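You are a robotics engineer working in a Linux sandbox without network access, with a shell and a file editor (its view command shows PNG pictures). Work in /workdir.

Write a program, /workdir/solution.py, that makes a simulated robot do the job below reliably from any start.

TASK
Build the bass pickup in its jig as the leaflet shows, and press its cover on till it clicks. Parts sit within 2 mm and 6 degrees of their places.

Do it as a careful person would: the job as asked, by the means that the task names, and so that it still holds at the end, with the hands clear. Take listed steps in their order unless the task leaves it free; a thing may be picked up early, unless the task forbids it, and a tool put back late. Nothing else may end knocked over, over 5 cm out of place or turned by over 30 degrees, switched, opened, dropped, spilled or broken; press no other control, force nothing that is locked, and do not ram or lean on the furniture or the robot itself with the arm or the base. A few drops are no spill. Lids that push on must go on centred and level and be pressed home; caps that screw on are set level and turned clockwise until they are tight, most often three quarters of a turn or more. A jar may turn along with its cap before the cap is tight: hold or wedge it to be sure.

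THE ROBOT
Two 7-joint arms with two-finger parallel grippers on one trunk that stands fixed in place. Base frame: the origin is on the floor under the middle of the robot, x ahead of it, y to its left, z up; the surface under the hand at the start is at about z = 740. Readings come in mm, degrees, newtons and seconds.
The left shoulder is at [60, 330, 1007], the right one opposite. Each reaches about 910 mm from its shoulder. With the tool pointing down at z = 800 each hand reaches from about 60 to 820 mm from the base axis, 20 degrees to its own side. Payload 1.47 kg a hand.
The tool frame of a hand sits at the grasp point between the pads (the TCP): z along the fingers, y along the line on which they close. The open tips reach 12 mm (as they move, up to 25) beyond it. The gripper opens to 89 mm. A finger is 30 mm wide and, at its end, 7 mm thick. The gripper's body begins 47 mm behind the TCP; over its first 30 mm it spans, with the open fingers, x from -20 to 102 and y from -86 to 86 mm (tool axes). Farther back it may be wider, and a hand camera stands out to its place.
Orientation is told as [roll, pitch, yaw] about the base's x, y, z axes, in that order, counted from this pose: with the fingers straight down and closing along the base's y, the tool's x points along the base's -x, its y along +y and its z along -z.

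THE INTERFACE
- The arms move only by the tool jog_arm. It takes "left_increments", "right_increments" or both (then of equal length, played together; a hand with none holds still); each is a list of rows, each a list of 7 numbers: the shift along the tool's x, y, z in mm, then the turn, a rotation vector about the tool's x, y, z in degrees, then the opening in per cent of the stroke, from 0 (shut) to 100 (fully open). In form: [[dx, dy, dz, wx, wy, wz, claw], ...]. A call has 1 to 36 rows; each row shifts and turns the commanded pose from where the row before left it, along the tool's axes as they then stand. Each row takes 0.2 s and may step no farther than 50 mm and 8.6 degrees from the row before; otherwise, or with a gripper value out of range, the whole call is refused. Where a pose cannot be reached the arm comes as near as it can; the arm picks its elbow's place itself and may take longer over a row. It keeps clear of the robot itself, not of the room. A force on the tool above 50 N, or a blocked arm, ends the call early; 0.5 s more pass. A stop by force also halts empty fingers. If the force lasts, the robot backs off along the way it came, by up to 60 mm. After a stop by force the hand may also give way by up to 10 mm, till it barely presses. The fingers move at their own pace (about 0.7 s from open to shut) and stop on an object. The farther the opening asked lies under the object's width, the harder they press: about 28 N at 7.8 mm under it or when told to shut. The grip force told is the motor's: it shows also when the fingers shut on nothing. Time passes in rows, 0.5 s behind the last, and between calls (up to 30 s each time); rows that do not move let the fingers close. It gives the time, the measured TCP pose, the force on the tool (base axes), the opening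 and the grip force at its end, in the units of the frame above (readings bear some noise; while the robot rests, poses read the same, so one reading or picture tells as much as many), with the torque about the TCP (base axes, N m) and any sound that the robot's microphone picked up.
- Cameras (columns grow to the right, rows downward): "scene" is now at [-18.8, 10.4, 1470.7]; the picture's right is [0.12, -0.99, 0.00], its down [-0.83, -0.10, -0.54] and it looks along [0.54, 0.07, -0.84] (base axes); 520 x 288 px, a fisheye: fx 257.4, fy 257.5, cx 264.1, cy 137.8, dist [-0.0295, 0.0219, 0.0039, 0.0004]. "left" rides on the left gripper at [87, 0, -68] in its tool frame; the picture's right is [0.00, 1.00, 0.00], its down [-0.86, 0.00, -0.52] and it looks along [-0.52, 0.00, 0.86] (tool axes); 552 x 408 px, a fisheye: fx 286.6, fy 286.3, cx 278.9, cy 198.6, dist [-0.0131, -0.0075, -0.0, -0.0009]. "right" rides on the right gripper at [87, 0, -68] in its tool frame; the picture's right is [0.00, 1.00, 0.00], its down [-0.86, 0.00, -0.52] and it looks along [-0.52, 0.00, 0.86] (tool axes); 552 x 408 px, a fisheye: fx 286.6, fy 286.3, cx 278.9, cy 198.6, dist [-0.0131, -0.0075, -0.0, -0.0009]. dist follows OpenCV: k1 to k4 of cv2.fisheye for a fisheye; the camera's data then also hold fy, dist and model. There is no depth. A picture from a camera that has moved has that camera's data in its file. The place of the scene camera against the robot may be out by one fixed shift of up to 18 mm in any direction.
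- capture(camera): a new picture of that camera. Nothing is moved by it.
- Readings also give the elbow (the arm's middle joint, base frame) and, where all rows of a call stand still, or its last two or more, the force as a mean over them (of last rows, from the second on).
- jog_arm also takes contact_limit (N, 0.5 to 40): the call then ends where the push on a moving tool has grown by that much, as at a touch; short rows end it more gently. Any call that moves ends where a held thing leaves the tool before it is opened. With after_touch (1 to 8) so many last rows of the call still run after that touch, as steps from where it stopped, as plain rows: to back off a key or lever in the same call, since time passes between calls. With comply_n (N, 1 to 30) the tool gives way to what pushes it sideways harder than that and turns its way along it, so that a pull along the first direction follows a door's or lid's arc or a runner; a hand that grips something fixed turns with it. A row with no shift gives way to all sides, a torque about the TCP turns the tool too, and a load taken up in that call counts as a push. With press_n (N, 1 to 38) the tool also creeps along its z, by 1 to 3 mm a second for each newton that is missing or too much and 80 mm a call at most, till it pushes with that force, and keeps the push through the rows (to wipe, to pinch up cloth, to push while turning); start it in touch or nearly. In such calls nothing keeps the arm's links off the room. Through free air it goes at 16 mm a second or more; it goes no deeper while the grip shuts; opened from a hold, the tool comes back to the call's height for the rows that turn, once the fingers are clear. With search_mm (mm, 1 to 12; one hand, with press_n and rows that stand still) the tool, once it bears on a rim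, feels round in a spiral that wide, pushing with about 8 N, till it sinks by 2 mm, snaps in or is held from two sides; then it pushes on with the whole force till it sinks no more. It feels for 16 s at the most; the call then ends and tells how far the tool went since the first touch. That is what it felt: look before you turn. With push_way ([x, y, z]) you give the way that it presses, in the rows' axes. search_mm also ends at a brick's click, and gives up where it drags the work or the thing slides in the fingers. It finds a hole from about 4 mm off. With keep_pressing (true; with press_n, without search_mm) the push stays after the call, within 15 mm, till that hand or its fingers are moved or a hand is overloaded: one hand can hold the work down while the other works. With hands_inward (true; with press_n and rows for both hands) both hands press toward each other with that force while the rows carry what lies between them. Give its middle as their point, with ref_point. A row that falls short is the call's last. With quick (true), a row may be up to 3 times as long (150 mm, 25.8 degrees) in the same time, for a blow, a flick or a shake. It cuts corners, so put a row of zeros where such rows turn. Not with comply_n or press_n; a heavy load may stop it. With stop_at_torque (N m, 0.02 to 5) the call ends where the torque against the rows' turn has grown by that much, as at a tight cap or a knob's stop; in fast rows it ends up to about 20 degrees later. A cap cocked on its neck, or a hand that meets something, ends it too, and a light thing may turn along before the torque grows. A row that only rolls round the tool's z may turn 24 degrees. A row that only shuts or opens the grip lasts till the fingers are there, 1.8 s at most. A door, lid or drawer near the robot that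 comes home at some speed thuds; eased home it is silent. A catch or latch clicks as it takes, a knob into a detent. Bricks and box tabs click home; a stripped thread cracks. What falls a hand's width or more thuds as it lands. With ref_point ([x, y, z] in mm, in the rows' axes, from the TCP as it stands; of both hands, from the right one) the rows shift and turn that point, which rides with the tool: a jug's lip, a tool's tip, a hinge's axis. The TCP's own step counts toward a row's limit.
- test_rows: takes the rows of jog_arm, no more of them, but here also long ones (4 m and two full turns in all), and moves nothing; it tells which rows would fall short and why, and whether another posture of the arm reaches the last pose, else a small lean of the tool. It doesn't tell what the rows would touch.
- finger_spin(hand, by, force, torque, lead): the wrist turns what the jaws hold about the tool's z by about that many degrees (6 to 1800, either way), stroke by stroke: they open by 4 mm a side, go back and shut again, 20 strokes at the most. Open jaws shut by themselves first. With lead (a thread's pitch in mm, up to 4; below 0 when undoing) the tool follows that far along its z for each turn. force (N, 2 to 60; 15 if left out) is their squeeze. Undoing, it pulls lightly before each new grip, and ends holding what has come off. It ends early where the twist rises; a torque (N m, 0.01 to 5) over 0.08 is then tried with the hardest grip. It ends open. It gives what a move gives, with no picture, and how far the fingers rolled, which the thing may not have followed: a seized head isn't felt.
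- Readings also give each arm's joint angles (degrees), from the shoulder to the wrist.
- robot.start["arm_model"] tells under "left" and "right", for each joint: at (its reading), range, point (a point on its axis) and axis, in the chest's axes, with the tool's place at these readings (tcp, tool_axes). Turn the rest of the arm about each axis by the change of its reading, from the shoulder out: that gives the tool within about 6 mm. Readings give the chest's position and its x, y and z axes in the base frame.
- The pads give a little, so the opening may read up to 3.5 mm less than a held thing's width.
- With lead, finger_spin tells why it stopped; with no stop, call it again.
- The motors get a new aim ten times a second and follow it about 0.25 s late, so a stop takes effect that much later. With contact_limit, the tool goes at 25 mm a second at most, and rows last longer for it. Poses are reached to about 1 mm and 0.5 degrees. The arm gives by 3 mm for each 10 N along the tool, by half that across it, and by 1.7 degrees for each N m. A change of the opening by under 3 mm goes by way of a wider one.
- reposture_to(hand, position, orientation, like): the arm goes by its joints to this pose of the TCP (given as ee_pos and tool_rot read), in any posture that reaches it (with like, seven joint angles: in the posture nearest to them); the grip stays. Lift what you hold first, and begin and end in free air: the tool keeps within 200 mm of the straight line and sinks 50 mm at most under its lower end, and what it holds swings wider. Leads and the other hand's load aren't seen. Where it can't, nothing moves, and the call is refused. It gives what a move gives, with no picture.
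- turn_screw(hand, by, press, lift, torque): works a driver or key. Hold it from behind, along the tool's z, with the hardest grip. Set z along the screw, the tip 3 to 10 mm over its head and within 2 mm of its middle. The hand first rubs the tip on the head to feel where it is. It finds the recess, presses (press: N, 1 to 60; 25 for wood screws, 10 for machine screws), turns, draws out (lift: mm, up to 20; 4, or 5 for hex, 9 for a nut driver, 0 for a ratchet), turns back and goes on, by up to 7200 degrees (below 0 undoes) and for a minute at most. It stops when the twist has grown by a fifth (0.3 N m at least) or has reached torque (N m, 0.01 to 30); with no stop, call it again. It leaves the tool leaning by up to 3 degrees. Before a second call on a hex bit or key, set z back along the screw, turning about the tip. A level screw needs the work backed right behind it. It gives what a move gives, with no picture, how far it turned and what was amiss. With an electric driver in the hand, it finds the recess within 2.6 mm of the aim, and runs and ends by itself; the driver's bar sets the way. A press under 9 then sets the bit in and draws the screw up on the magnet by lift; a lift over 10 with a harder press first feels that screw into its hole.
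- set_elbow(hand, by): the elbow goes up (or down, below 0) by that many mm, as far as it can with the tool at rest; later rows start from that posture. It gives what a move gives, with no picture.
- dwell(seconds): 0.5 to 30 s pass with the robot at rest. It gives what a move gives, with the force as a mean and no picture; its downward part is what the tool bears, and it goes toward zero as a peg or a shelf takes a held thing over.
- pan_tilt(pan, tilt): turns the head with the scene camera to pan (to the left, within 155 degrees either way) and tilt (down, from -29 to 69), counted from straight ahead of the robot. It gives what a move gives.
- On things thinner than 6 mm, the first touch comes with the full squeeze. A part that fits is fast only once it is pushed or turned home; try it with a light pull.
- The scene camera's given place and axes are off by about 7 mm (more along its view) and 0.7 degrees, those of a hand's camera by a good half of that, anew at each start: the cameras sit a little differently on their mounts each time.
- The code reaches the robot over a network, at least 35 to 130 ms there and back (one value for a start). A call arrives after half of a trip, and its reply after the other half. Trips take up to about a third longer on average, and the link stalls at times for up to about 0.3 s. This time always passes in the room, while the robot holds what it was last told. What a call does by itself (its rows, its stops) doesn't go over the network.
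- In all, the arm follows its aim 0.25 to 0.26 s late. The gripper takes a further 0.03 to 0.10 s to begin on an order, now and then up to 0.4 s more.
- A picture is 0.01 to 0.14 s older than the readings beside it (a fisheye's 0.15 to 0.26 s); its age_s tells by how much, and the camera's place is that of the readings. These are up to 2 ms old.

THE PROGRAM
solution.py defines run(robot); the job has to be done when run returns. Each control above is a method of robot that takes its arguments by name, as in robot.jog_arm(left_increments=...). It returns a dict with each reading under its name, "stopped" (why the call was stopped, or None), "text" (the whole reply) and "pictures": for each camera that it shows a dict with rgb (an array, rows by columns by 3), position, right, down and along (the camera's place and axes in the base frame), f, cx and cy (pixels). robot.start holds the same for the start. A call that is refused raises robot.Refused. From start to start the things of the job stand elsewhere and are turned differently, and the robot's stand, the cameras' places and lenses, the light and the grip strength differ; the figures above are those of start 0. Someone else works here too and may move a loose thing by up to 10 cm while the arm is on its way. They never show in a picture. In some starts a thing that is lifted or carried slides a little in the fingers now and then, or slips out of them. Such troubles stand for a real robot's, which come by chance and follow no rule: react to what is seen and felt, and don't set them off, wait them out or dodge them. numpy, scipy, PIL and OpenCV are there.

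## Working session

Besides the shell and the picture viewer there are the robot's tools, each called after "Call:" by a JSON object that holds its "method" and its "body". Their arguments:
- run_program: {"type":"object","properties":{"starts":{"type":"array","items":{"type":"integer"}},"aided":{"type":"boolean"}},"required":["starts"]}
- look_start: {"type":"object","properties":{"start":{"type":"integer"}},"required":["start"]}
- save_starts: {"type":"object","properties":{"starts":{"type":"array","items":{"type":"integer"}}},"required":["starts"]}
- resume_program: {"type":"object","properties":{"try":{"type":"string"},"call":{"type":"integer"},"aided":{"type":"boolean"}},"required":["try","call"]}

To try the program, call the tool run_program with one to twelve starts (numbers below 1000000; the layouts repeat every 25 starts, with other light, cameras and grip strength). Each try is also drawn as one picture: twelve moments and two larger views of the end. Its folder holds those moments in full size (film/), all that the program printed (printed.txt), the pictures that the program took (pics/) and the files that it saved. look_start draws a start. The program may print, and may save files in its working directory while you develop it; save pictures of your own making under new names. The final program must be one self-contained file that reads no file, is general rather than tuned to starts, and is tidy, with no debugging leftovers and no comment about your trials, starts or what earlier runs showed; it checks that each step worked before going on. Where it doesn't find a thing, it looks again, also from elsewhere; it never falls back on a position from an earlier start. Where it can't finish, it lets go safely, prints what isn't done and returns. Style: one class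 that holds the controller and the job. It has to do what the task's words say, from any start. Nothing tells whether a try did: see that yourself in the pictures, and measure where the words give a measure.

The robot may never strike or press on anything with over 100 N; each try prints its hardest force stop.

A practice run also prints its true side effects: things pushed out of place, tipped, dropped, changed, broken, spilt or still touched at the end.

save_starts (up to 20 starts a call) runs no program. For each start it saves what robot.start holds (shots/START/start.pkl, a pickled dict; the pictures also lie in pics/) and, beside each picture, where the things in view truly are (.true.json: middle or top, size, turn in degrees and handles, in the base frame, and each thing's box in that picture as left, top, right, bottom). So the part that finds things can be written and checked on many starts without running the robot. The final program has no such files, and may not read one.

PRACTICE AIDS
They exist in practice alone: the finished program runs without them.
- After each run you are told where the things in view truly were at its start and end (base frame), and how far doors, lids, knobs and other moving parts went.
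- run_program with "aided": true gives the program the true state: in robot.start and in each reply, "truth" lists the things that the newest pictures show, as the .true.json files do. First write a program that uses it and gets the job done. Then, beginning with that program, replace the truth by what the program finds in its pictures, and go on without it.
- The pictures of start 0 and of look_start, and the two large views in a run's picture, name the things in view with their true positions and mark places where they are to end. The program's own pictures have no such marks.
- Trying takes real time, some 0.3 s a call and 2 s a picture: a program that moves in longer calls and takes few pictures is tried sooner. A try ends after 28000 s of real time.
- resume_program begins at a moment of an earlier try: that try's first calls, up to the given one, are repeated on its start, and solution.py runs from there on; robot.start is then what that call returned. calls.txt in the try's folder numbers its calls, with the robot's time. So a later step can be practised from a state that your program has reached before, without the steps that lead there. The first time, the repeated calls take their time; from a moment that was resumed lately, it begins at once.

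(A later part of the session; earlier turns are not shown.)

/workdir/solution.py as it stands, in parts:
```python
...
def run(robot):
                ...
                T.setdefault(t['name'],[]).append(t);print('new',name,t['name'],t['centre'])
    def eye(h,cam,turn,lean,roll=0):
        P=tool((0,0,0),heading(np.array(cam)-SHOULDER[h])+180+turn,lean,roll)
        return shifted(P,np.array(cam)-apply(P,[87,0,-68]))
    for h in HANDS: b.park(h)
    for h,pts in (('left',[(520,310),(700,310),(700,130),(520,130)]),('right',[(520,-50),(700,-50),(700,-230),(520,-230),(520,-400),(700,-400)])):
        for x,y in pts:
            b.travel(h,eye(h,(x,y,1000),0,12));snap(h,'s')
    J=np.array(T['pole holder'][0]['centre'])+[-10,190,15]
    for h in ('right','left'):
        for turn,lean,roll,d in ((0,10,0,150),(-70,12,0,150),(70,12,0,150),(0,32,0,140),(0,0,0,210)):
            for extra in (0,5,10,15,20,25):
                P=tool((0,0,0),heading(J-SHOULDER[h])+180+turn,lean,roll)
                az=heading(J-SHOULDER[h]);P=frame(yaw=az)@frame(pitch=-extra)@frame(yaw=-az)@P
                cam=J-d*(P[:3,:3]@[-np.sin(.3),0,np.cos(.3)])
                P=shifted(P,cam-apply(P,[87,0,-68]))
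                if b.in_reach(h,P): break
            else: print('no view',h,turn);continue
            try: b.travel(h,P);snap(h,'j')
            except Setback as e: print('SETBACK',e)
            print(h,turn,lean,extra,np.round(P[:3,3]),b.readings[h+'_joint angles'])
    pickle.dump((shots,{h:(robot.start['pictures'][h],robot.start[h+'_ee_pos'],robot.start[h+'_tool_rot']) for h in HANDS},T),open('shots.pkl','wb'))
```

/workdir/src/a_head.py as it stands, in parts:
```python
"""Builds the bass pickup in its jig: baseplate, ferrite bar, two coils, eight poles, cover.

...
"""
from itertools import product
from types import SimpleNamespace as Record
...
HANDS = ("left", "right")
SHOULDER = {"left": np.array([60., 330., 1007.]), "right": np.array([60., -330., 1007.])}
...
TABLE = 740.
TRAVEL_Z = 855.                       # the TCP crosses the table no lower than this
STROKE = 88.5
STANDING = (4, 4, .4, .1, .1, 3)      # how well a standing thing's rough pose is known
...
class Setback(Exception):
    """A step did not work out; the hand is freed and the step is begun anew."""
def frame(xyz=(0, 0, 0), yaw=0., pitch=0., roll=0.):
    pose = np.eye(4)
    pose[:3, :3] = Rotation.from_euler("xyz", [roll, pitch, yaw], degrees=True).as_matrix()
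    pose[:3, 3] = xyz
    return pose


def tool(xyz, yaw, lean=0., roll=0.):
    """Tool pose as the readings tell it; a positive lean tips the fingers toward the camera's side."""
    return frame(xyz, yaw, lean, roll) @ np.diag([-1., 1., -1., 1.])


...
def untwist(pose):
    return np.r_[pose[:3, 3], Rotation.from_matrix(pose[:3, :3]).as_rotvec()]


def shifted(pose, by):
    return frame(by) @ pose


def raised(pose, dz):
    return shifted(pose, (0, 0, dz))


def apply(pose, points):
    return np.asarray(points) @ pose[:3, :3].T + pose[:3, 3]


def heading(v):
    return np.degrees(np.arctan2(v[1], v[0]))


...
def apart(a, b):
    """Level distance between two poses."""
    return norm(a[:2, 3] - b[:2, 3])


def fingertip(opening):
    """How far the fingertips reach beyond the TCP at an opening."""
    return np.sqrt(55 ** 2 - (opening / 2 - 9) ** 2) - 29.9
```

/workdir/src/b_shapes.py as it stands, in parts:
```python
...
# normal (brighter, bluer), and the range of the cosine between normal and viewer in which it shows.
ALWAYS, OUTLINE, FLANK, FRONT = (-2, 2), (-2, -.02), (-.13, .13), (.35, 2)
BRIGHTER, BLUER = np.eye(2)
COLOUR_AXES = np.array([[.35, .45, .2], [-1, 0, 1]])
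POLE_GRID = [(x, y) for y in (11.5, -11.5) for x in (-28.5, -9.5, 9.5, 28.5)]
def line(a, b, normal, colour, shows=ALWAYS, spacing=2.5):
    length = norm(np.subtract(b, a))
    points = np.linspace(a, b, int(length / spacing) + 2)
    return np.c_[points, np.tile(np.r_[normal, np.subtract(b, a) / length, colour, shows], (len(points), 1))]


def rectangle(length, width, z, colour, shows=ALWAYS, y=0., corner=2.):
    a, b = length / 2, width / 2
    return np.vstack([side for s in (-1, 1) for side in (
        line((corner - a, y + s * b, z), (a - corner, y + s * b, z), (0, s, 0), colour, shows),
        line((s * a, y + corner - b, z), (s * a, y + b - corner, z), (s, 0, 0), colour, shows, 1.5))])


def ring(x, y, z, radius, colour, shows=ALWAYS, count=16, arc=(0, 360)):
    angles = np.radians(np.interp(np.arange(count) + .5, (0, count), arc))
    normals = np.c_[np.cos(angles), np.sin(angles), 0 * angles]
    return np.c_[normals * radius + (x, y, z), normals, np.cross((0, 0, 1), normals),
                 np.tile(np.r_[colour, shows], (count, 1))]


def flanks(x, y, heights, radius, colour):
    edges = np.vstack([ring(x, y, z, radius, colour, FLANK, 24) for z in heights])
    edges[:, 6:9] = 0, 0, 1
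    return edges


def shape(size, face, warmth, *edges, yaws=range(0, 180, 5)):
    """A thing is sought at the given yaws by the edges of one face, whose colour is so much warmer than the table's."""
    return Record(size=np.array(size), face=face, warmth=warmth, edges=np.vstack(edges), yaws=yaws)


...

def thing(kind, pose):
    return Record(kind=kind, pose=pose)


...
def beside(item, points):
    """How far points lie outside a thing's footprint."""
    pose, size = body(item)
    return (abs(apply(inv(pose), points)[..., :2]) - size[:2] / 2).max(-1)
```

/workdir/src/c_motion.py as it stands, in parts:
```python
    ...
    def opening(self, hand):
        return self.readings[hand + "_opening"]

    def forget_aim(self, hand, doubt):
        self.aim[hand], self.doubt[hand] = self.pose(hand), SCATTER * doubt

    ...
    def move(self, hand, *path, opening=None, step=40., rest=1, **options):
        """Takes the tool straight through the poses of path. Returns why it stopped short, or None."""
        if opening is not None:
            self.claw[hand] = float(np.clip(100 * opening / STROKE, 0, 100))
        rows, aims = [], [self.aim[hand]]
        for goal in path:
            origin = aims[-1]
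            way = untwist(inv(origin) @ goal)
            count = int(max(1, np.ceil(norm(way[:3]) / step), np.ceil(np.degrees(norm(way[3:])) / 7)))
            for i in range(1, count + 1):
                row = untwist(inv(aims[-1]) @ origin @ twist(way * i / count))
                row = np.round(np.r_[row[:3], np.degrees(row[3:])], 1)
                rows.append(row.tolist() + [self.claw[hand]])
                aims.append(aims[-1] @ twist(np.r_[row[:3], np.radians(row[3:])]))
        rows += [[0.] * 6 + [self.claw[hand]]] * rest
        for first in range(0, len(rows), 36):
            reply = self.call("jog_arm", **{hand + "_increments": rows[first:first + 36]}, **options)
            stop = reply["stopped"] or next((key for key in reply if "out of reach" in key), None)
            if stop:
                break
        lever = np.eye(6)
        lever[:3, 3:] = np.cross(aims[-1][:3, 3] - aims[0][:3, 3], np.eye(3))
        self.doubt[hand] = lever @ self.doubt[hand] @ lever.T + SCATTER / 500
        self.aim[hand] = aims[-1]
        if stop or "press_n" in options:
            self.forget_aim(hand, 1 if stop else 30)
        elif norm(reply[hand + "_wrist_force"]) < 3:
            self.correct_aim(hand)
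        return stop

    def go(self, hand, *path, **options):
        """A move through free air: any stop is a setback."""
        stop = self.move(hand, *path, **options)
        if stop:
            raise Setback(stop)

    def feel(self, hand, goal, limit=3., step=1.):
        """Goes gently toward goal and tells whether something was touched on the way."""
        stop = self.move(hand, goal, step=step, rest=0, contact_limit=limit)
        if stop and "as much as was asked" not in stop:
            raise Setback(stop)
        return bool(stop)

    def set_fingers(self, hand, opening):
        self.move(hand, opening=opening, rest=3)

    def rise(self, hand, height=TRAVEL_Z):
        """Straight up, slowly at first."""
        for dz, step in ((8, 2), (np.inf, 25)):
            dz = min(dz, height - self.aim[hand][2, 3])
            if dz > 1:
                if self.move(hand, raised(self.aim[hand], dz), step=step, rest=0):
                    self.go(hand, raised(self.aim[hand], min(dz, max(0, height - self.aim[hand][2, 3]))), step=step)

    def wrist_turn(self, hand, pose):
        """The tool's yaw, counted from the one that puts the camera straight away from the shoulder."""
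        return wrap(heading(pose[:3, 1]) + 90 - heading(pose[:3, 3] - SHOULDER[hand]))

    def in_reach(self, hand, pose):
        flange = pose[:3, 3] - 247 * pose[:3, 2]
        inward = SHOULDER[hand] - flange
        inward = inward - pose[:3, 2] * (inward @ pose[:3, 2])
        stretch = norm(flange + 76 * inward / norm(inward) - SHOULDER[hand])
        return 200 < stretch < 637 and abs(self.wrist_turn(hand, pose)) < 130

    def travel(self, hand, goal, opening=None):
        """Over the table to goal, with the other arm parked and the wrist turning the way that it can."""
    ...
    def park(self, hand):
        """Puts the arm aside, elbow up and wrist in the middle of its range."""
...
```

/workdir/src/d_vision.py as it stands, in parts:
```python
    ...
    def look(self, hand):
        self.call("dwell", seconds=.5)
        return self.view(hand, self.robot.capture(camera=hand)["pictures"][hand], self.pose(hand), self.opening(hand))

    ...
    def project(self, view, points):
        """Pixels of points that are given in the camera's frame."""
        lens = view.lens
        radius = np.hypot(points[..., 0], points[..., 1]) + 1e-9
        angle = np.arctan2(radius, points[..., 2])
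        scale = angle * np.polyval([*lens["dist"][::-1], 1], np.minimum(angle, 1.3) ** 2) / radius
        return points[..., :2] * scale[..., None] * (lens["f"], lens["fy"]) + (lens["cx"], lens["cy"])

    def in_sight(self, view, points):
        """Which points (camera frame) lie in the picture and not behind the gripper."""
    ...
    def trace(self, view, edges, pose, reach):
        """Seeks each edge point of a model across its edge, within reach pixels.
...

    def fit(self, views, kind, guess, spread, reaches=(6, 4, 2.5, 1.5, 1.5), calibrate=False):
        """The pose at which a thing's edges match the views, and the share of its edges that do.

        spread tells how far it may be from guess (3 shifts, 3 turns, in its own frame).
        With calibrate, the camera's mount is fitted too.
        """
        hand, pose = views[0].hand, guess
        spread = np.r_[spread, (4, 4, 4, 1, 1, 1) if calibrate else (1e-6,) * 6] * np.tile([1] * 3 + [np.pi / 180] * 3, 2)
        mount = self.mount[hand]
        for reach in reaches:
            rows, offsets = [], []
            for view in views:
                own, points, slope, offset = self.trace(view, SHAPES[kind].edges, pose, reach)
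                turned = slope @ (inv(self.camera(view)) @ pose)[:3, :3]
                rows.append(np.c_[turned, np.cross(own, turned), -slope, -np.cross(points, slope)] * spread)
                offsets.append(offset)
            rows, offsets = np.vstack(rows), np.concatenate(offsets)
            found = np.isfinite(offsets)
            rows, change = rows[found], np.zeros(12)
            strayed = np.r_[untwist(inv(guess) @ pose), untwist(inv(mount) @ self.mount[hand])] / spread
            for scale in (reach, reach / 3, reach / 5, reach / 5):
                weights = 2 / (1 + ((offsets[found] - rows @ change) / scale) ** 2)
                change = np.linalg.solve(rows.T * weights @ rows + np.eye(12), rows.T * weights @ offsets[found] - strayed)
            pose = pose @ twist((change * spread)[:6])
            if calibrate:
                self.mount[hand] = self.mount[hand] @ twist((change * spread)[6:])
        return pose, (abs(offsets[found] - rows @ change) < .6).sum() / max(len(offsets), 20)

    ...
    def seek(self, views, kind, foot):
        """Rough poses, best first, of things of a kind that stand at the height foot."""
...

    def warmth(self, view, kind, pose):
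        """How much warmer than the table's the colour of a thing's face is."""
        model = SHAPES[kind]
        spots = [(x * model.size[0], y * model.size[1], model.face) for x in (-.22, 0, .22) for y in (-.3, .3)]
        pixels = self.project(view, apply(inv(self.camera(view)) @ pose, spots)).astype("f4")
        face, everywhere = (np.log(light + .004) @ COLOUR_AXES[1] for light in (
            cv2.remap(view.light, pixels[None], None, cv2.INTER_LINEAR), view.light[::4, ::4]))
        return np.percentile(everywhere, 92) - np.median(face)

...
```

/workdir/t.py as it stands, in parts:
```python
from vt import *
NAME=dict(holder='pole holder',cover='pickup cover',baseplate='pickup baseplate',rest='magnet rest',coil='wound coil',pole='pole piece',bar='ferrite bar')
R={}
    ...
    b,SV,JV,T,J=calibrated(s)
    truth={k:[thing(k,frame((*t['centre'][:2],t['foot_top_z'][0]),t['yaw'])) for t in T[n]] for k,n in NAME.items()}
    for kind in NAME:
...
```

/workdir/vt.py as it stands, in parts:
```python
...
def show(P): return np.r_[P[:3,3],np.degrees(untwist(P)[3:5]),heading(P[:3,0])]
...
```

```bash
cd /workdir && python3 - <<'EOF'
s=open('src/b_shapes.py').read()
s=s.replace("ALWAYS, OUTLINE, FLANK, FRONT = (-2, 2), (-2, -.02), (-.13, .13), (.35, 2)","ALWAYS, NEVER, OUTLINE, FLANK, FRONT = (-2, 2), (0, 0), (-2, -.02), (-.13, .13), (.35, 2)")
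s=s.replace("""def rectangle(length, width, z, colour, shows=ALWAYS, y=0., corner=2.):
    a, b = length / 2, width / 2
    return np.vstack([side for s in (-1, 1) for side in (
        line((corner - a, y + s * b, z), (a - corner, y + s * b, z), (0, s, 0), colour, shows),
        line((s * a, y + corner - b, z), (s * a, y + b - corner, z), (s, 0, 0), colour, shows, 1.5))])
""","""def rectangle(length, width, z, colour, shows=ALWAYS, x=0., y=0., corner=2.):
    a, b = length / 2, width / 2
    return np.vstack([side for s in (-1, 1) for side in (
        line((x + corner - a, y + s * b, z), (x + a - corner, y + s * b, z), (0, s, 0), colour, shows),
        line((x + s * a, y + corner - b, z), (x + s * a, y + b - corner, z), (s, 0, 0), colour, shows, 1.5))])
""")
i=s.index('def shape(');j=s.index('def thing(')
s=s[:i]+'''def shape(size, face, warmth, least, *edges, yaws=range(0, 180, 5)):
    """A thing is sought at the given yaws by the edges at the height face, and must score at least least.

    warmth is how much warmer than the table's that face's colour is. Edges that never show mark obstacles.
    """
    edges = np.vstack(edges)
    return Record(size=np.array(size), face=face, warmth=warmth, least=least, yaws=yaws,
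                  solid=edges[:, :3], edges=edges[edges[:, 11] < edges[:, 12]])


WOOD, CREAM, GREY = 2.15, 1.3, .83
POSTS = list(product((-38.5, 38.5), (-11.5, 11.5)))
SHAPES = {
    "jig": shape(
        (150, 100, 3), 3, None, .45,
        rectangle(93.7, 49.5, 3, BRIGHTER),
        rectangle(72.2, 14, 3.3, -.6 * BRIGHTER - .8 * BLUER, y=-43.3),
        rectangle(149.7, 99.7, 2.5, BLUER, OUTLINE, y=-6.1, corner=7),
        rectangle(150, 100, 3, BLUER, NEVER, y=-6), yaws=range(-132, -47, 4)),
    "leaflet": shape(
        (420, 0, 265), 0, None, .2,
        line((-207, 0, 0), (207, 0, 0), (0, -1, 0), BLUER - BRIGHTER, spacing=5),
        *[line((s * 210, 1, 2), (s * 210, 38, 82), (s, 0, 0), BLUER - BRIGHTER) for s in (-1, 1)],
        *[line((-215, .46 * z - 6, z), (215, .46 * z - 6, z), (0, -1, 0), BLUER, NEVER, 12) for z in range(0, 270, 15)],
        yaws=range(-120, -59, 2)),
    "holder": shape((150, 76, 14), 14, WOOD, .55, rectangle(149.5, 75.5, 14, BLUER, OUTLINE, corner=5)),
    "rest": shape(
        (96, 44, 14), 4, WOOD, .6,
        rectangle(95.7, 43.7, 4.5, BLUER, OUTLINE, corner=4),
        *[rectangle(7, 30, 14, BLUER, NEVER, x=x) for x in (-21, 21)]),
    "baseplate": shape(
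        (92, 48, 21), 5, GREY, .35,
        *[ring(x, y, 5, 5.45, BRIGHTER, count=13, arc=np.sign(y) * np.array((-55, 235))) for x, y in POLE_GRID],
        *[line((x - 4, s * 6.1, 5), (x + 4, s * 6.1, 5), (0, s, 0), BRIGHTER) for x in (-19, 0, 19) for s in (-1, 1)],
        *[line((s * 34.8, -4, 5), (s * 34.8, 4, 5), (s, 0, 0), BRIGHTER, spacing=1.2) for s in (-1, 1)],
        *[line((-41, s * 23.4, 7.7), (41, s * 23.4, 7.7), (0, s, 0), BLUER, OUTLINE) for s in (-1, 1)],
        *[line((s * 45.7, -16, 5), (s * 45.7, 16, 5), (s, 0, 0), BLUER, OUTLINE) for s in (-1, 1)],
        *[flanks(x, y, range(9, 19, 2), 2.1, BLUER) for x, y in POSTS],
        *[ring(x, y, 21, 1.5, BLUER, NEVER, 4) for x, y in POSTS], rectangle(92, 48, 8, BLUER, NEVER)),
    "bar": shape(
        (68, 11, 6), 6, GREY, .45,
        rectangle(68, 11.2, 6, BRIGHTER, OUTLINE, corner=1.5), rectangle(68, 11.2, .3, BRIGHTER, FRONT, corner=1.5)),
    "coil": shape(
        (86, 22, 13), 13, GREY, .36,
        *[ring(x, 0, 13, 5.05, BRIGHTER) for x, _ in POLE_GRID[:4]],
        *[ring(x, 0, 13, 2.1, BRIGHTER, count=8) for x in (-38.5, 38.5)],
        *[line((-31, s * 11, 13), (31, s * 11, 13), (0, s, 0), .6 * (BLUER + BRIGHTER), OUTLINE) for s in (-1, 1)],
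        *[ring(s * 32, 0, 13, 11, .6 * (BLUER + BRIGHTER), OUTLINE, 12, (-90 * s, 180 - 90 * s)) for s in (-1, 1)]),
    "pole": shape(
        (9.5, 9.5, 24), 24, GREY, .55,
        ring(0, 0, 23.8, 3.75, -BRIGHTER, count=24), ring(0, 0, 23.5, 4.75, BRIGHTER, NEVER),
        flanks(0, 0, range(3, 18, 3), 4.8, BRIGHTER), ring(0, 0, .8, 4.7, BRIGHTER, FRONT, 24), yaws=[0]),
    "cover": shape(
        (97, 53, 20), 20, CREAM, .5,
        *[ring(x, y, 20, 5.25, BRIGHTER) for x, y in POLE_GRID],
        rectangle(97, 53, 19.7, -BRIGHTER, OUTLINE, corner=6), rectangle(97, 53, 20, BRIGHTER, NEVER)),
}
# The edges that show away from the table: in the fingers, and in the jig.
HELD = {kind: model.edges[(model.edges[:, 12] > 0) | (model.edges[:, 10] <= 0)] for kind, model in SHAPES.items()}
SEATED = dict(HELD, pole=ring(0, 0, 23.8, 3.75, -BRIGHTER, count=24))
HELD["pole"] = np.vstack([ring(0, 0, 23.2, 4.75, .5 * BRIGHTER - BLUER, (-2, -.5), 40),
                          ring(0, 0, .8, 4.7, BRIGHTER, FRONT, 40), flanks(0, 0, range(2, 8), 4.75, BRIGHTER)])
HOLE = ring(0, 0, 19, 5.05, BRIGHTER, count=24)         # of a coil, seen from the seat of its pole


def handling(tips, entry, sunk, shifts=(0, 9, -9, 18, -18), leans=(0,), turns=(0, 180)):
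    """The fingertips grip tips over a part's underside, so far off its middle and leaning so much.

    Coming down into the jig it may first touch at the height entry, and is in once it is under sunk.
    """
    return Record(tips=tips, entry=entry, sunk=sunk, shifts=shifts, leans=leans, turns=turns)


PARTS = {
    "baseplate": handling(3.2, 3, 1.6),
    "bar": handling(2.7, 5, 3.7),
    "coil": handling(8.5, 21, 17),
    "pole": handling(17, 21, 17.5, (0, 5, -5, 9, -9), (0, 10, 20, 28), range(0, 360, 15)),
    "cover": handling(10, 26, 6.3),
}
# The leaflet's order, with each part's seat over the pocket's floor.
STEPS = ([("baseplate", (0, 0, 0)), ("bar", (0, 0, 2)), ("coil", (0, 11.5, 8)), ("coil", (0, -11.5, 8))]
         + [("pole", (x, y, 2)) for x, y in POLE_GRID] + [("cover", (0, 0, 5))])
JIG_FLOOR = 19.                       # over the table


'''+s[j:]
open('src/b_shapes.py','w').write(s)

s=open('src/d_vision.py').read()
s=s.replace("def fit(self, views, kind, guess, spread,","def fit(self, views, edges, guess, spread,").replace("self.trace(view, SHAPES[kind].edges, pose, reach)","self.trace(view, edges, pose, reach)")
i=s.index('    def warmth(')
s=s[:i]+'''    def warmth(self, view, points):
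        """How much warmer than the table's the colour at some points is."""
        pixels = self.project(view, apply(inv(self.camera(view)), points)).astype("f4")
        there, everywhere = (np.log(light + .004) @ COLOUR_AXES[1] for light in (
            cv2.remap(view.light, pixels[None], None, cv2.INTER_LINEAR)[0], view.light[::4, ::4]))
        return np.percentile(everywhere, 92) - there

    def showing(self, views, pose):
        """The views that show a place, nearest first."""
        views = [view for view in views if self.in_sight(view, apply(inv(self.camera(view)), pose[:3, 3]))]
        return sorted(views, key=lambda view: apart(self.camera(view), pose))

    def looks_right(self, view, kind, pose):
        """Whether a thing's face has its colour and, if it is a pole, whether the table shows round it."""
        model = SHAPES[kind]
        face = [(x * model.size[0], y * model.size[1], model.face) for x in (-.22, 0, .22) for y in (-.3, .3)]
        around = ring(0, 0, 0, 12, BLUER)[:, :3]
        return (abs(np.median(self.warmth(view, apply(pose, face))) - model.warmth) < .45
                and (kind != "pole" or np.percentile(self.warmth(view, apply(pose, around)), 20) < .35))

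    def find(self, views, kind, count, others, foot):
        """Up to count things of a kind that the views show, and that stand clear of the others."""
        found, model = [], SHAPES[kind]
        places = (pose_score for pose_score in self.seek(views, kind, foot)
                  if all(beside(other, pose_score[0][:3, 3]) > 2 for other in found + others))
        for pose, score in islice(places, count + 10):
            near = views if kind == "leaflet" else self.showing(views, raised(pose, model.face))[:3]
            if near and len(found) < count:
                pose, match = self.fit(near, model.edges, pose, np.multiply(STANDING, 1 + (kind == "leaflet") * 3))
                if match * score > model.least and (not model.warmth or self.looks_right(near[0], kind, pose)):
                    found.append(thing(kind, pose))
        return found

'''
open('src/d_vision.py','w').write(s)
s=open('src/a_head.py').read()
s=s.replace("from itertools import product","from itertools import islice, product")
open('src/a_head.py','w').write(s)
EOF
cat > src/c_init.py <<'EOF'
class PickupBuilder:
    def __init__(self, robot):
        self.robot = robot
        self.readings = dict(robot.start)
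        self.heard = ""
        self.aim, self.doubt, self.mount = {}, {}, {}
        self.claw = {hand: 100. for hand in HANDS}
        self.parked = {hand: False for hand in HANDS}
        self.jig = {}                 # as each arm reckons it
        self.things = []              # all that stands on the table
        self.built = []               # the seated parts, in the jig's frame
        self.holes = {}               # where the coils' holes were last seen, likewise
        self.surveyed = []            # the views of the last survey
        for hand in HANDS:
            self.forget_aim(hand, 1)
            picture, camera = robot.start["pictures"][hand], frame(robot.start["pictures"][hand]["position"])
            camera[:3, :3] = Rotation.from_matrix(np.c_[picture["right"], picture["down"], picture["along"]]).as_matrix()
            self.mount[hand] = inv(self.pose(hand)) @ camera

EOF
cat > src/e_plan.py <<'EOF'
    # ------------------------------------------------------------------ knowing the table

    def table(self, hand):
        return self.jig[hand][2, 3] - JIG_FLOOR

    def viewpoint(self, hand, spot, turn=0., lean=12.):
        """The tool pose that puts the camera at spot, leaning outward as far as the reach demands."""
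        bearing = heading(np.subtract(spot, SHOULDER[hand]))
        for outward in range(0, 41, 5):
            pose = frame(yaw=bearing, pitch=-outward) @ tool((0, 0, 0), 180 + turn, lean)
            pose = shifted(pose, spot - (pose @ self.mount[hand])[:3, 3])
            pose = raised(pose, max(0, TABLE + 80 - pose[2, 3]))
            if self.in_reach(hand, pose) and self.in_reach(hand, raised(pose, max(0, TRAVEL_Z - pose[2, 3]))):
                return pose

    def look_from(self, hand, spots):
        views = []
        for spot in spots:
            pose = self.viewpoint(hand, *spot)
            if pose is not None:
                self.travel(hand, pose, STROKE)
                views.append(self.look(hand))
        return views

    def find_jig(self):
        """Finds the jig, and calibrates both hand cameras on it."""
        for hand, x, y in (("left", 660, 40), ("right", 660, -120), ("left", 660, 220), ("left", 520, 40)):
            views = self.look_from(hand, [((x, y, TABLE + 280),)])
            found = self.find(views, "jig", 1, [], TABLE + JIG_FLOOR)
            if found:
                break
        else:
            raise Setback("the jig is not to be seen")
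        rough = found[0].pose
        for hand in (hand, HANDS[hand == "left"]):
            radial = frame(rough[:3, 3], heading(rough[:3, 3] - SHOULDER[hand]))
            views = self.look_from(hand, [(apply(radial, spot), turn, lean) for spot, turn, lean in (
                ((30, 0, 210), 0, 5), ((25, 75, 135), 65, 0), ((-40, 0, 170), 0, 35),
                ((25, -75, 135), -65, 0), ((70, 0, 135), 0, 0))])
            rough, match = self.fit(views, SHAPES["jig"].edges, rough, (10, 10, 5, .05, .05, 3),
                                    (24, 16, 12, 8, 5, 3, 2, 1.5, 1.5), calibrate=True)
            if match < .6:
                raise Setback("the jig does not show clearly")
            self.jig[hand] = rough

    def survey(self, shift=(0, 0)):
        """Looks over the table and notes all that stands on it. Returns whether every loose part was found."""
        jig, views = self.jig["left"], []
        rounds = {"left": ((-110, 90), (-110, 280), (70, 280), (70, 90)),
                  "right": ((-110, -70), (70, -70), (70, -260), (-110, -260))}
        for hand in sorted(HANDS, key=self.parked.get):
            views += self.look_from(hand, [(jig[:3, 3] + (x + shift[0], y + shift[1], 240), 0, 25 if x > 0 else 12)
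                                           for x, y in rounds[hand]])
        table, things = self.table("left"), [thing("jig", jig)]
        wanted = [kind for kind, _ in STEPS[len(self.built):]]
        for kind in ("holder", "cover", "baseplate", "rest", "coil", "pole"):
            count = wanted.count(kind) if kind in PARTS else 1
            if count:
                things += self.find(views, kind, count, things, table)
        if "bar" in wanted:
            rests = [item for item in things if item.kind == "rest"]
            bars = [thing("bar", pose) for rest in rests for pose, match in [
                self.fit(self.showing(views, rest.pose)[:3], SHAPES["bar"].edges, raised(rest.pose, 14), STANDING)]
                if match > .6]
            things += bars or self.find(views, "bar", 1, things, table)
        self.things, self.surveyed = things + self.find(views, "leaflet", 1, [], table), views
        return sorted(wanted) == sorted(item.kind for item in things if item.kind in PARTS)

    def still_there(self, views, item):
        """Corrects a thing's pose from new views, if it is still about where it was."""
        pose, match = self.fit(views, SHAPES[item.kind].edges, item.pose, STANDING)
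        if match > .5:
            item.pose = pose
        return match > .5

    # ------------------------------------------------------------------ planning

    def obstacles(self, around, without=None):
        points = np.vstack([apply(item.pose, SHAPES[item.kind].solid) for item in self.things if item is not without])
        return points[norm(points[:, :2] - around[:2, 3], axis=1) < np.where(points[:, 2] > around[2, 3] + 40, 230, 75)]

    def clearance(self, pose, opening, obstacles):
        """The least gap between the gripper (pads, their ribs, body) and the obstacles."""
        x, y, z = apply(inv(pose), obstacles).T
        gap, tip = opening / 2, fingertip(max(opening - 6, 0))
        return min(np.max([abs(x - middle) - length, abs(y) - width, z - end], 0).min(initial=99)
                   for middle, length, width, end in ((0, 15, gap + 7, tip), (0, 8.5, gap + 14, tip - 6.5), (31, 81, 90, -42)))

    def stance(self, hand, poses, opening, obstacles):
        """Of some tool poses, the cost and the pose of the easiest and safest; the cost is inf if none will do."""
        best = np.inf, None
        for pose in poses:
            if self.in_reach(hand, pose) and self.in_reach(hand, raised(pose, max(0, TRAVEL_Z - pose[2, 3]))):
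                gap = self.clearance(pose, opening, obstacles)
                cost = 12 / max(min(gap, 8), .1) + (self.wrist_turn(hand, pose) / 90) ** 2
                if gap > 1.5 and cost < best[0]:
                    best = cost, pose
        return best

    def grips(self, kind):
        """The ways to hold a part: their cost, and the part's pose in the tool's frame."""
        part, size = PARTS[kind], SHAPES[kind].size
        for lean, shift in product(part.leans, part.shifts):
            yield (lean / 6 + abs(shift) / max(part.shifts) * 3 + lean * (5 - shift) / -300,
                   inv(tool((0, 0, part.tips), 0, lean) @ frame((shift, 0, -fingertip(size[1])))))

    def taking(self, hand, item, held):
        poses = [item.pose @ frame(yaw=turn) @ inv(held) for turn in PARTS[item.kind].turns]
        return self.stance(hand, poses, SHAPES[item.kind].size[1] + 6, self.obstacles(item.pose, item))

    def seating(self, hand, kind, seat, held):
        seat = raised(self.jig[hand] @ seat, 4)
        poses = [seat @ frame(yaw=turn) @ inv(held) for turn in PARTS[kind].turns if turn % 90 == 0]
        return self.stance(hand, poses, SHAPES[kind].size[1] + 6, self.obstacles(seat))

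    def plan(self, item, seat):
        """The best way to take a part. It is direct if the same grip also serves to seat it."""
        plans = []
        for hand, (cost, held) in product(HANDS, self.grips(item.kind)):
            seating = self.seating(hand, item.kind, seat, held)[0]
            taking, pose = self.taking(hand, item, held)
            if pose is not None:
                plans.append(Record(item=item, hand=hand, held=held, pose=pose, direct=seating < np.inf,
                                    cost=cost + taking + min(seating, 50) + self.parked[hand]))
        return min(plans, key=lambda plan: plan.cost, default=None)

EOF
cat > src/f_job.py <<'EOF'
    # ------------------------------------------------------------------ handling

    def take(self, plan):
        """Grips a part and lifts it. Returns its pose in the tool's frame."""
        item, hand, width = plan.item, plan.hand, SHAPES[plan.item.kind].size[1]
        self.travel(hand, raised(plan.pose, TRAVEL_Z - plan.pose[2, 3]), STROKE)
        views = [self.look(hand)]
        if not self.still_there(views, item):
            raise Setback(f"the {item.kind} is no longer where it was")
        grasp = self.taking(hand, item, plan.held)[1]
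        if grasp is None:
            raise Setback(f"the {item.kind} cannot be gripped as planned")
        turn = frame(yaw=heading((inv(item.pose) @ grasp @ plan.held)[:3, 0]))
        self.travel(hand, raised(grasp, self.table(hand) + 32 - self.lowest(grasp, width)), width + 6)
        if not self.still_there([self.look(hand)], item):
            raise Setback(f"the {item.kind} is no longer where it was")
        stands = self.level(item.pose) @ turn
        grasp = stands @ inv(plan.held)
        self.go(hand, raised(grasp, self.aim[hand][2, 3] - grasp[2, 3] - 4), step=3)
        if self.feel(hand, grasp, step=1.5):
            raise Setback(f"the fingers met something beside the {item.kind}")
        self.set_fingers(hand, 0)
        if not width - 4.5 < self.opening(hand) < width + 1.5:
            raise Setback(f"the fingers missed the {item.kind}")
        held = inv(self.pose(hand)) @ stands
        held[1, 3] = 0
        self.things.remove(item)
        self.go(hand, raised(self.aim[hand], 6), step=2, rest=0)
        return held

    def level(self, pose):
        return frame(pose[:3, 3], heading(pose[:3, 0]))

    def lowest(self, pose, opening):
        """The height of the fingers' lowest corner."""
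        return apply(pose, [(x, 0, fingertip(opening)) for x in (-13, 13)])[:, 2].min()

    def see_held(self, hand, kind, held):
        """The held part's pose in the tool's frame, as the camera shows it."""
        view = self.look(hand)
        pose, match = self.fit([view], HELD[kind], view.tool @ held, (1.5, .3, .6, 1, 3, .5))
        if match < .5:
            raise Setback(f"the {kind} does not show in the fingers")
        return inv(view.tool) @ pose

    def insert(self, hand, kind, seat, held):
        """Lowers the held part into its seat, feeling round for the way in, and lets it go."""
        part, jig, width = PARTS[kind], self.jig[hand], SHAPES[kind].size[1]
        pose = self.seating(hand, kind, seat, held)[1]
        if pose is None:
            raise Setback(f"the seat of the {kind} is out of reach")
        turn = round(heading((inv(jig @ seat) @ pose @ held)[:3, 0]) / 90) * 90
        goal = jig @ seat @ frame(yaw=turn)
        hover = raised(goal, part.entry + 7 - seat[2, 3])
        if kind == "pole":
            self.travel(hand, self.over_wood(hand, raised(hover, 4) @ inv(held), held))
        else:
            self.travel(hand, hover @ inv(held))
        held = self.see_held(hand, kind, held)
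        self.go(hand, hover @ inv(held), step=15)
        floor = jig[2, 3] + (27 if kind == "pole" else 0)
        end = max(-1, floor - self.lowest(goal @ inv(held), width))
        height = part.entry + 3 - seat[2, 3]
        for x, y in FEELING:
            aside = goal @ frame((x, y, 0)) @ inv(held)
            self.go(hand, raised(aside, height), step=2)
            touched = self.feel(hand, raised(aside, end))
            reached = (self.pose(hand) @ held)[2, 3]
            if touched:
                self.move(hand, raised(self.aim[hand], .5 if reached < jig[2, 3] + part.sunk else 3), step=1.5, rest=0)
            if reached < jig[2, 3] + part.sunk:
                return self.set_fingers(hand, width + 6)
            height = reached + 3 - goal[2, 3]
        raise Setback(f"the {kind} does not go into its seat")

    def over_wood(self, hand, pose, held):
        """Shifts a tool pose so that the held pole shows against the jig's bare margin."""
        jig = self.jig[hand]
        eye, middle = (apply(inv(jig) @ pose, point) for point in (self.mount[hand][:3, 3], apply(held, (0, 0, 12))))
        sight = middle - eye
        behind = middle + sight * (3 - middle[2]) / sight[2]
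        spot = (0, 34) if abs(sight[0]) > abs(sight[1]) else (61 * np.sign(apply(inv(jig), SHOULDER[hand])[0]), -8)
        return shifted(pose, jig[:3, :3] @ (np.r_[spot, 3] - behind))

    def inspect(self, hand, kind, seat):
        """Looks at a part that was just let go. Returns its pose in the jig's frame, or None if it doesn't show."""
        self.go(hand, raised(self.aim[hand], 10), step=3, rest=0)
        self.rise(hand, self.jig[hand][2, 3] + 65)
        self.set_fingers(hand, STROKE)
        view, jig = self.look(hand), self.jig[hand]
        spread = (.3, .3, 3, .1, .1, .1) if kind == "pole" else (2, 2, 2, 2, 2, 2)
        pose, match = self.fit([view], SEATED[kind], jig @ seat, spread)
        return inv(jig) @ pose if match > .5 else None

    def seat_of(self, place):
        """A part's seat in the jig's frame, going by where the parts under it lie."""
        kind = STEPS[len(self.built)][0]
        if kind == "pole":
            coil = self.level(self.built[2 + (place[1] < 0)].pose)
            return frame((*apply(coil, (place[0], 0, 0))[:2], place[2]))
        if self.built:
            plate = self.level(self.built[0].pose)
            return raised(plate, -plate[2, 3]) @ frame(place)
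        return frame(place)

    def press_cover(self):
        """Presses on the cover's margins, with rising force, till it clicks."""
        cover = self.built[-1].pose
        options = [(self.stance(hand, [self.jig[hand] @ self.level(cover) @ tool((0, 0, 20 + fingertip(37)), turn) for turn in (0, 180)],
                                37, self.obstacles(self.jig[hand])), hand) for hand in HANDS]
        (_, pose), hand = min(options, key=lambda option: option[0][0] + self.parked[option[1]])
        self.travel(hand, raised(pose, 6), 37)
        self.heard = ""
        self.feel(hand, raised(pose, -3))
        for force in (6, 10, 15, 22, 30):
            if "snap" in self.heard or "click" in self.heard:
                break
            self.move(hand, rest=6, press_n=force)
        self.rise(hand)
        return "snap" in self.heard or "click" in self.heard

    # ------------------------------------------------------------------ the job

    def step(self):
        kind, place = STEPS[len(self.built)]
        seat = self.seat_of(place)
        plans = [self.plan(item, seat) for item in self.things if item.kind == kind]
        plan = min(filter(None, plans), key=lambda plan: plan.cost, default=None)
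        if not plan or not plan.direct:
            raise Setback(f"no way to take the {kind}")
        held = self.take(plan)
        self.insert(plan.hand, kind, seat, held)
        pose = self.inspect(plan.hand, kind, seat)
        if pose is None:
            raise Setback(f"the {kind} does not show in its seat")
        self.built.append(thing(kind, pose))

    def build(self):
        for hand in HANDS:
            self.park(hand)
        self.find_jig()
        self.survey()
        while len(self.built) < len(STEPS):
            self.step()
        print("clicked", self.press_cover())
        for hand in HANDS:
            self.park(hand)


EOF
cat >> src/b_shapes.py <<'EOF'
EOF
python3 - <<'EOF'
s=open('/workdir/src/b_shapes.py').read()
s=s.replace("JIG_FLOOR = 19.                       # over the table\n","""JIG_FLOOR = 19.                       # over the table
# Where, in turn, a part is tried round its seat.
FEELING = [(0, 0), (0, 0)] + [(r * x, .7 * r * y) for r in (1, 2, 3)
                              for x, y in ((1, 0), (-1, 0), (0, 1), (0, -1), (1, 1), (-1, -1), (1, -1), (-1, 1))]
""")
open('/workdir/src/b_shapes.py','w').write(s)
EOF
cat > src/dev_run.py <<'EOF'
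import pickle, time, traceback
np.set_printoptions(precision=2,suppress=True,linewidth=220)
NAME=dict(holder='pole holder',cover='pickup cover',baseplate='pickup baseplate',rest='magnet rest',coil='wound coil',pole='pole piece',bar='ferrite bar',leaflet='leaflet')
def six(P): return np.r_[P[:3,3],np.degrees(untwist(inv(frame(yaw=heading(P[:3,0])))@P)[3:5]),heading(P[:3,0])]
def txt(a):
    if isinstance(a,np.ndarray) and a.shape==(4,4): return str(six(a))
    if isinstance(a,Record): return '<'+' '.join('%s=%s'%(k,txt(v)) for k,v in vars(a).items() if k not in('lens','light'))+'>'
    if isinstance(a,(list,tuple)): return '['+', '.join(txt(v) for v in a)+']' if len(a)<20 else '[%d]'%len(a)
    if isinstance(a,np.ndarray): return str(a) if a.size<13 else 'arr%s'%(a.shape,)
    if isinstance(a,float): return '%.2f'%a
    return str(a)
class Dev(PickupBuilder):
    def say(s,*a): s.logf.write('%6.1f '%s.readings['time']+' '.join(txt(v) for v in a)+'\n');s.logf.flush()
    def __init__(s,robot):
        s.logf=open('log.txt','w');s.shots=[];s.fits=[];s.quiet=0
        super().__init__(robot)
    def call(s,control,**k):
        o=super().call(control,**k)
        if (o.get('stopped') and 'as much as was asked' not in o['stopped']) or o.get('heard') or any('out of reach' in q for q in o):
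            s.say('  !!',control,o.get('stopped'),o.get('heard'),[(q,o[q]) for q in o if 'out of reach' in q],*[(h,o[h+'_ee_pos'],o[h+'_opening']) for h in HANDS if not s.parked[h]])
        return o
    def look(s,hand):
        s.call("dwell",seconds=.5);o=s.robot.capture(camera=hand)
        v=s.view(hand,o['pictures'][hand],s.pose(hand),s.opening(hand));v.n=len(s.shots)
        s.truth=o.get('truth') or []
        s.shots.append((hand,v.lens,v.tool,v.opening,s.truth));return v
    def fit(s,views,edges,guess,spread,*a,**k):
        P,q=super().fit(views,edges,guess,spread,*a,**k)
        if not s.quiet:
            name=[n+':'+kk for n,d in (('T',{x:m.edges for x,m in SHAPES.items()}),('H',HELD),('S',SEATED),('',{'hole':HOLE})) for kk,e in d.items() if e is edges] or ['?:?']
            near=[t for t in s.truth if t['name']==NAME.get(name[0].split(':')[1]) and norm(np.subtract(t['centre'][:2],P[:2,3]))<12]
            s.say('    fit',name[0],[v.n for v in views],P,'q',q,'d',six(inv(guess)@P),*[(t['centre'][:2],t['foot_top_z'][0],t['yaw'],t['tilt']) for t in near[:1]])
            s.fits.append((name[0],[v.n for v in views],guess,P,q))
        return P,q
    def find(s,*a,**k):
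        s.quiet+=1
        try: r=super().find(*a,**k)
        finally: s.quiet-=1
        s.say('  find',a[1],a[2],[np.round(six(i.pose)[[0,1,5]]) for i in r]);return r
    def feel(s,hand,goal,*a,**k):
        r=super().feel(hand,goal,*a,**k)
        s.say('    feel',r,'at',s.pose(hand)[:3,3],'miss',s.pose(hand)[:3,3]-goal[:3,3],'F',s.readings[hand+'_wrist_force']);return r
def logged(name):
    f=getattr(PickupBuilder,name)
    def g(s,*a,**k):
        s.say(name,*a)
        try: r=f(s,*a,**k)
        except Setback as e: s.say('SETBACK in',name,e);raise
        if r is not None: s.say(' ->',name,r)
        return r
    setattr(Dev,name,g)
for n in 'survey take see_held insert inspect press_cover drag relay put_down nudge recover right_up'.split():
    if hasattr(PickupBuilder,n): logged(n)
def run(robot):
    b=Dev(robot);t=time.time()
    try: b.build()
    except Exception as e:
        b.say(traceback.format_exc());print('EXC',repr(e))
    print('built',len(b.built),'robot time',b.readings['time'],'real',round(time.time()-t))
    pickle.dump((b.shots,b.fits,b.mount,b.jig),open('shots.pkl','wb'))
EOF
cat > mk.sh <<'EOF'
#!/bin/bash
cd /workdir; cat src/a_head.py src/b_shapes.py src/c_init.py src/c_motion.py src/d_vision.py src/e_plan.py src/f_job.py src/${1:-dev_run}.py > solution.py && python3 -c "import solution" && wc -l solution.py
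EOF
chmod +x mk.sh; ./mk.sh
```

```text
868 solution.py
```

Call:
{"method": "run_program", "body": {"starts": [26], "aided": true}}

```text
start 26: the program ran to its end; ended at 334 s after 228 calls; force stops 0; side effects: bp pole7 is still touched; picture: runs/017_start26/film.png
truly, at the start (base frame, mm): pickup baseplate middle [536.0, 199.0, 750.0], turned -108.0 degrees; ferrite bar middle [515.0, -15.0, 757.0], turned -90.0 degrees; wound coil middle [599.0, 104.0, 746.0], turned 18.0 degrees; wound coil middle [702.0, 105.0, 746.0], turned -91.0 degrees; pole piece middle [691.0, -394.0, 752.0], turned -159.0 degrees; pole piece middle [726.0, -375.0, 752.0], turned -150.0 degrees; pole piece middle [766.0, -276.0, 752.0], turned 74.0 degrees; pole piece middle [606.0, -268.0, 752.0], turned -78.0 degrees; pole piece middle [600.0, 43.0, 752.0], turned 117.0 degrees; pole piece middle [766.0, -186.0, 752.0], turned -128.0 degrees; pole piece middle [747.0, -72.0, 752.0], turned -82.0 degrees; pole piece middle [505.0, -360.0, 752.0], turned -45.0 degrees; pickup cover middle [515.0, -147.0, 750.0], turned -14.0 degrees; magnet rest middle [515.0, -15.0, 747.0], turned -90.0 degrees; pole holder middle [685.0, -230.0, 747.0], turned -90.0 degrees
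truly, at the end (base frame, mm): pickup baseplate middle [675.0, -39.0, 769.0], turned -90.0 degrees; ferrite bar middle [675.0, -39.0, 764.0], turned -90.0 degrees; wound coil middle [687.0, -40.0, 773.0], turned 90.0 degrees; wound coil middle [664.0, -39.0, 773.0], turned -90.0 degrees; pole piece middle [606.0, -268.0, 752.0], turned -78.0 degrees; pole piece middle [600.0, 43.0, 752.0], turned 117.0 degrees; pole piece middle [766.0, -186.0, 752.0], turned -128.0 degrees; pole piece middle [747.0, -72.0, 752.0], turned -82.0 degrees; pole piece middle [506.0, -360.0, 752.0], turned -45.0 degrees; pickup cover middle [515.0, -147.0, 750.0], turned -14.0 degrees; pole holder middle [685.0, -230.0, 747.0], turned -90.0 degrees; magnet rest middle [515.0, -15.0, 747.0], turned -90.0 degrees
EXC ValueError('The truth value of an array with more than one element is ambiguous. Use a.any() or a.all()')
built 4 robot time 334.3 real 222
```

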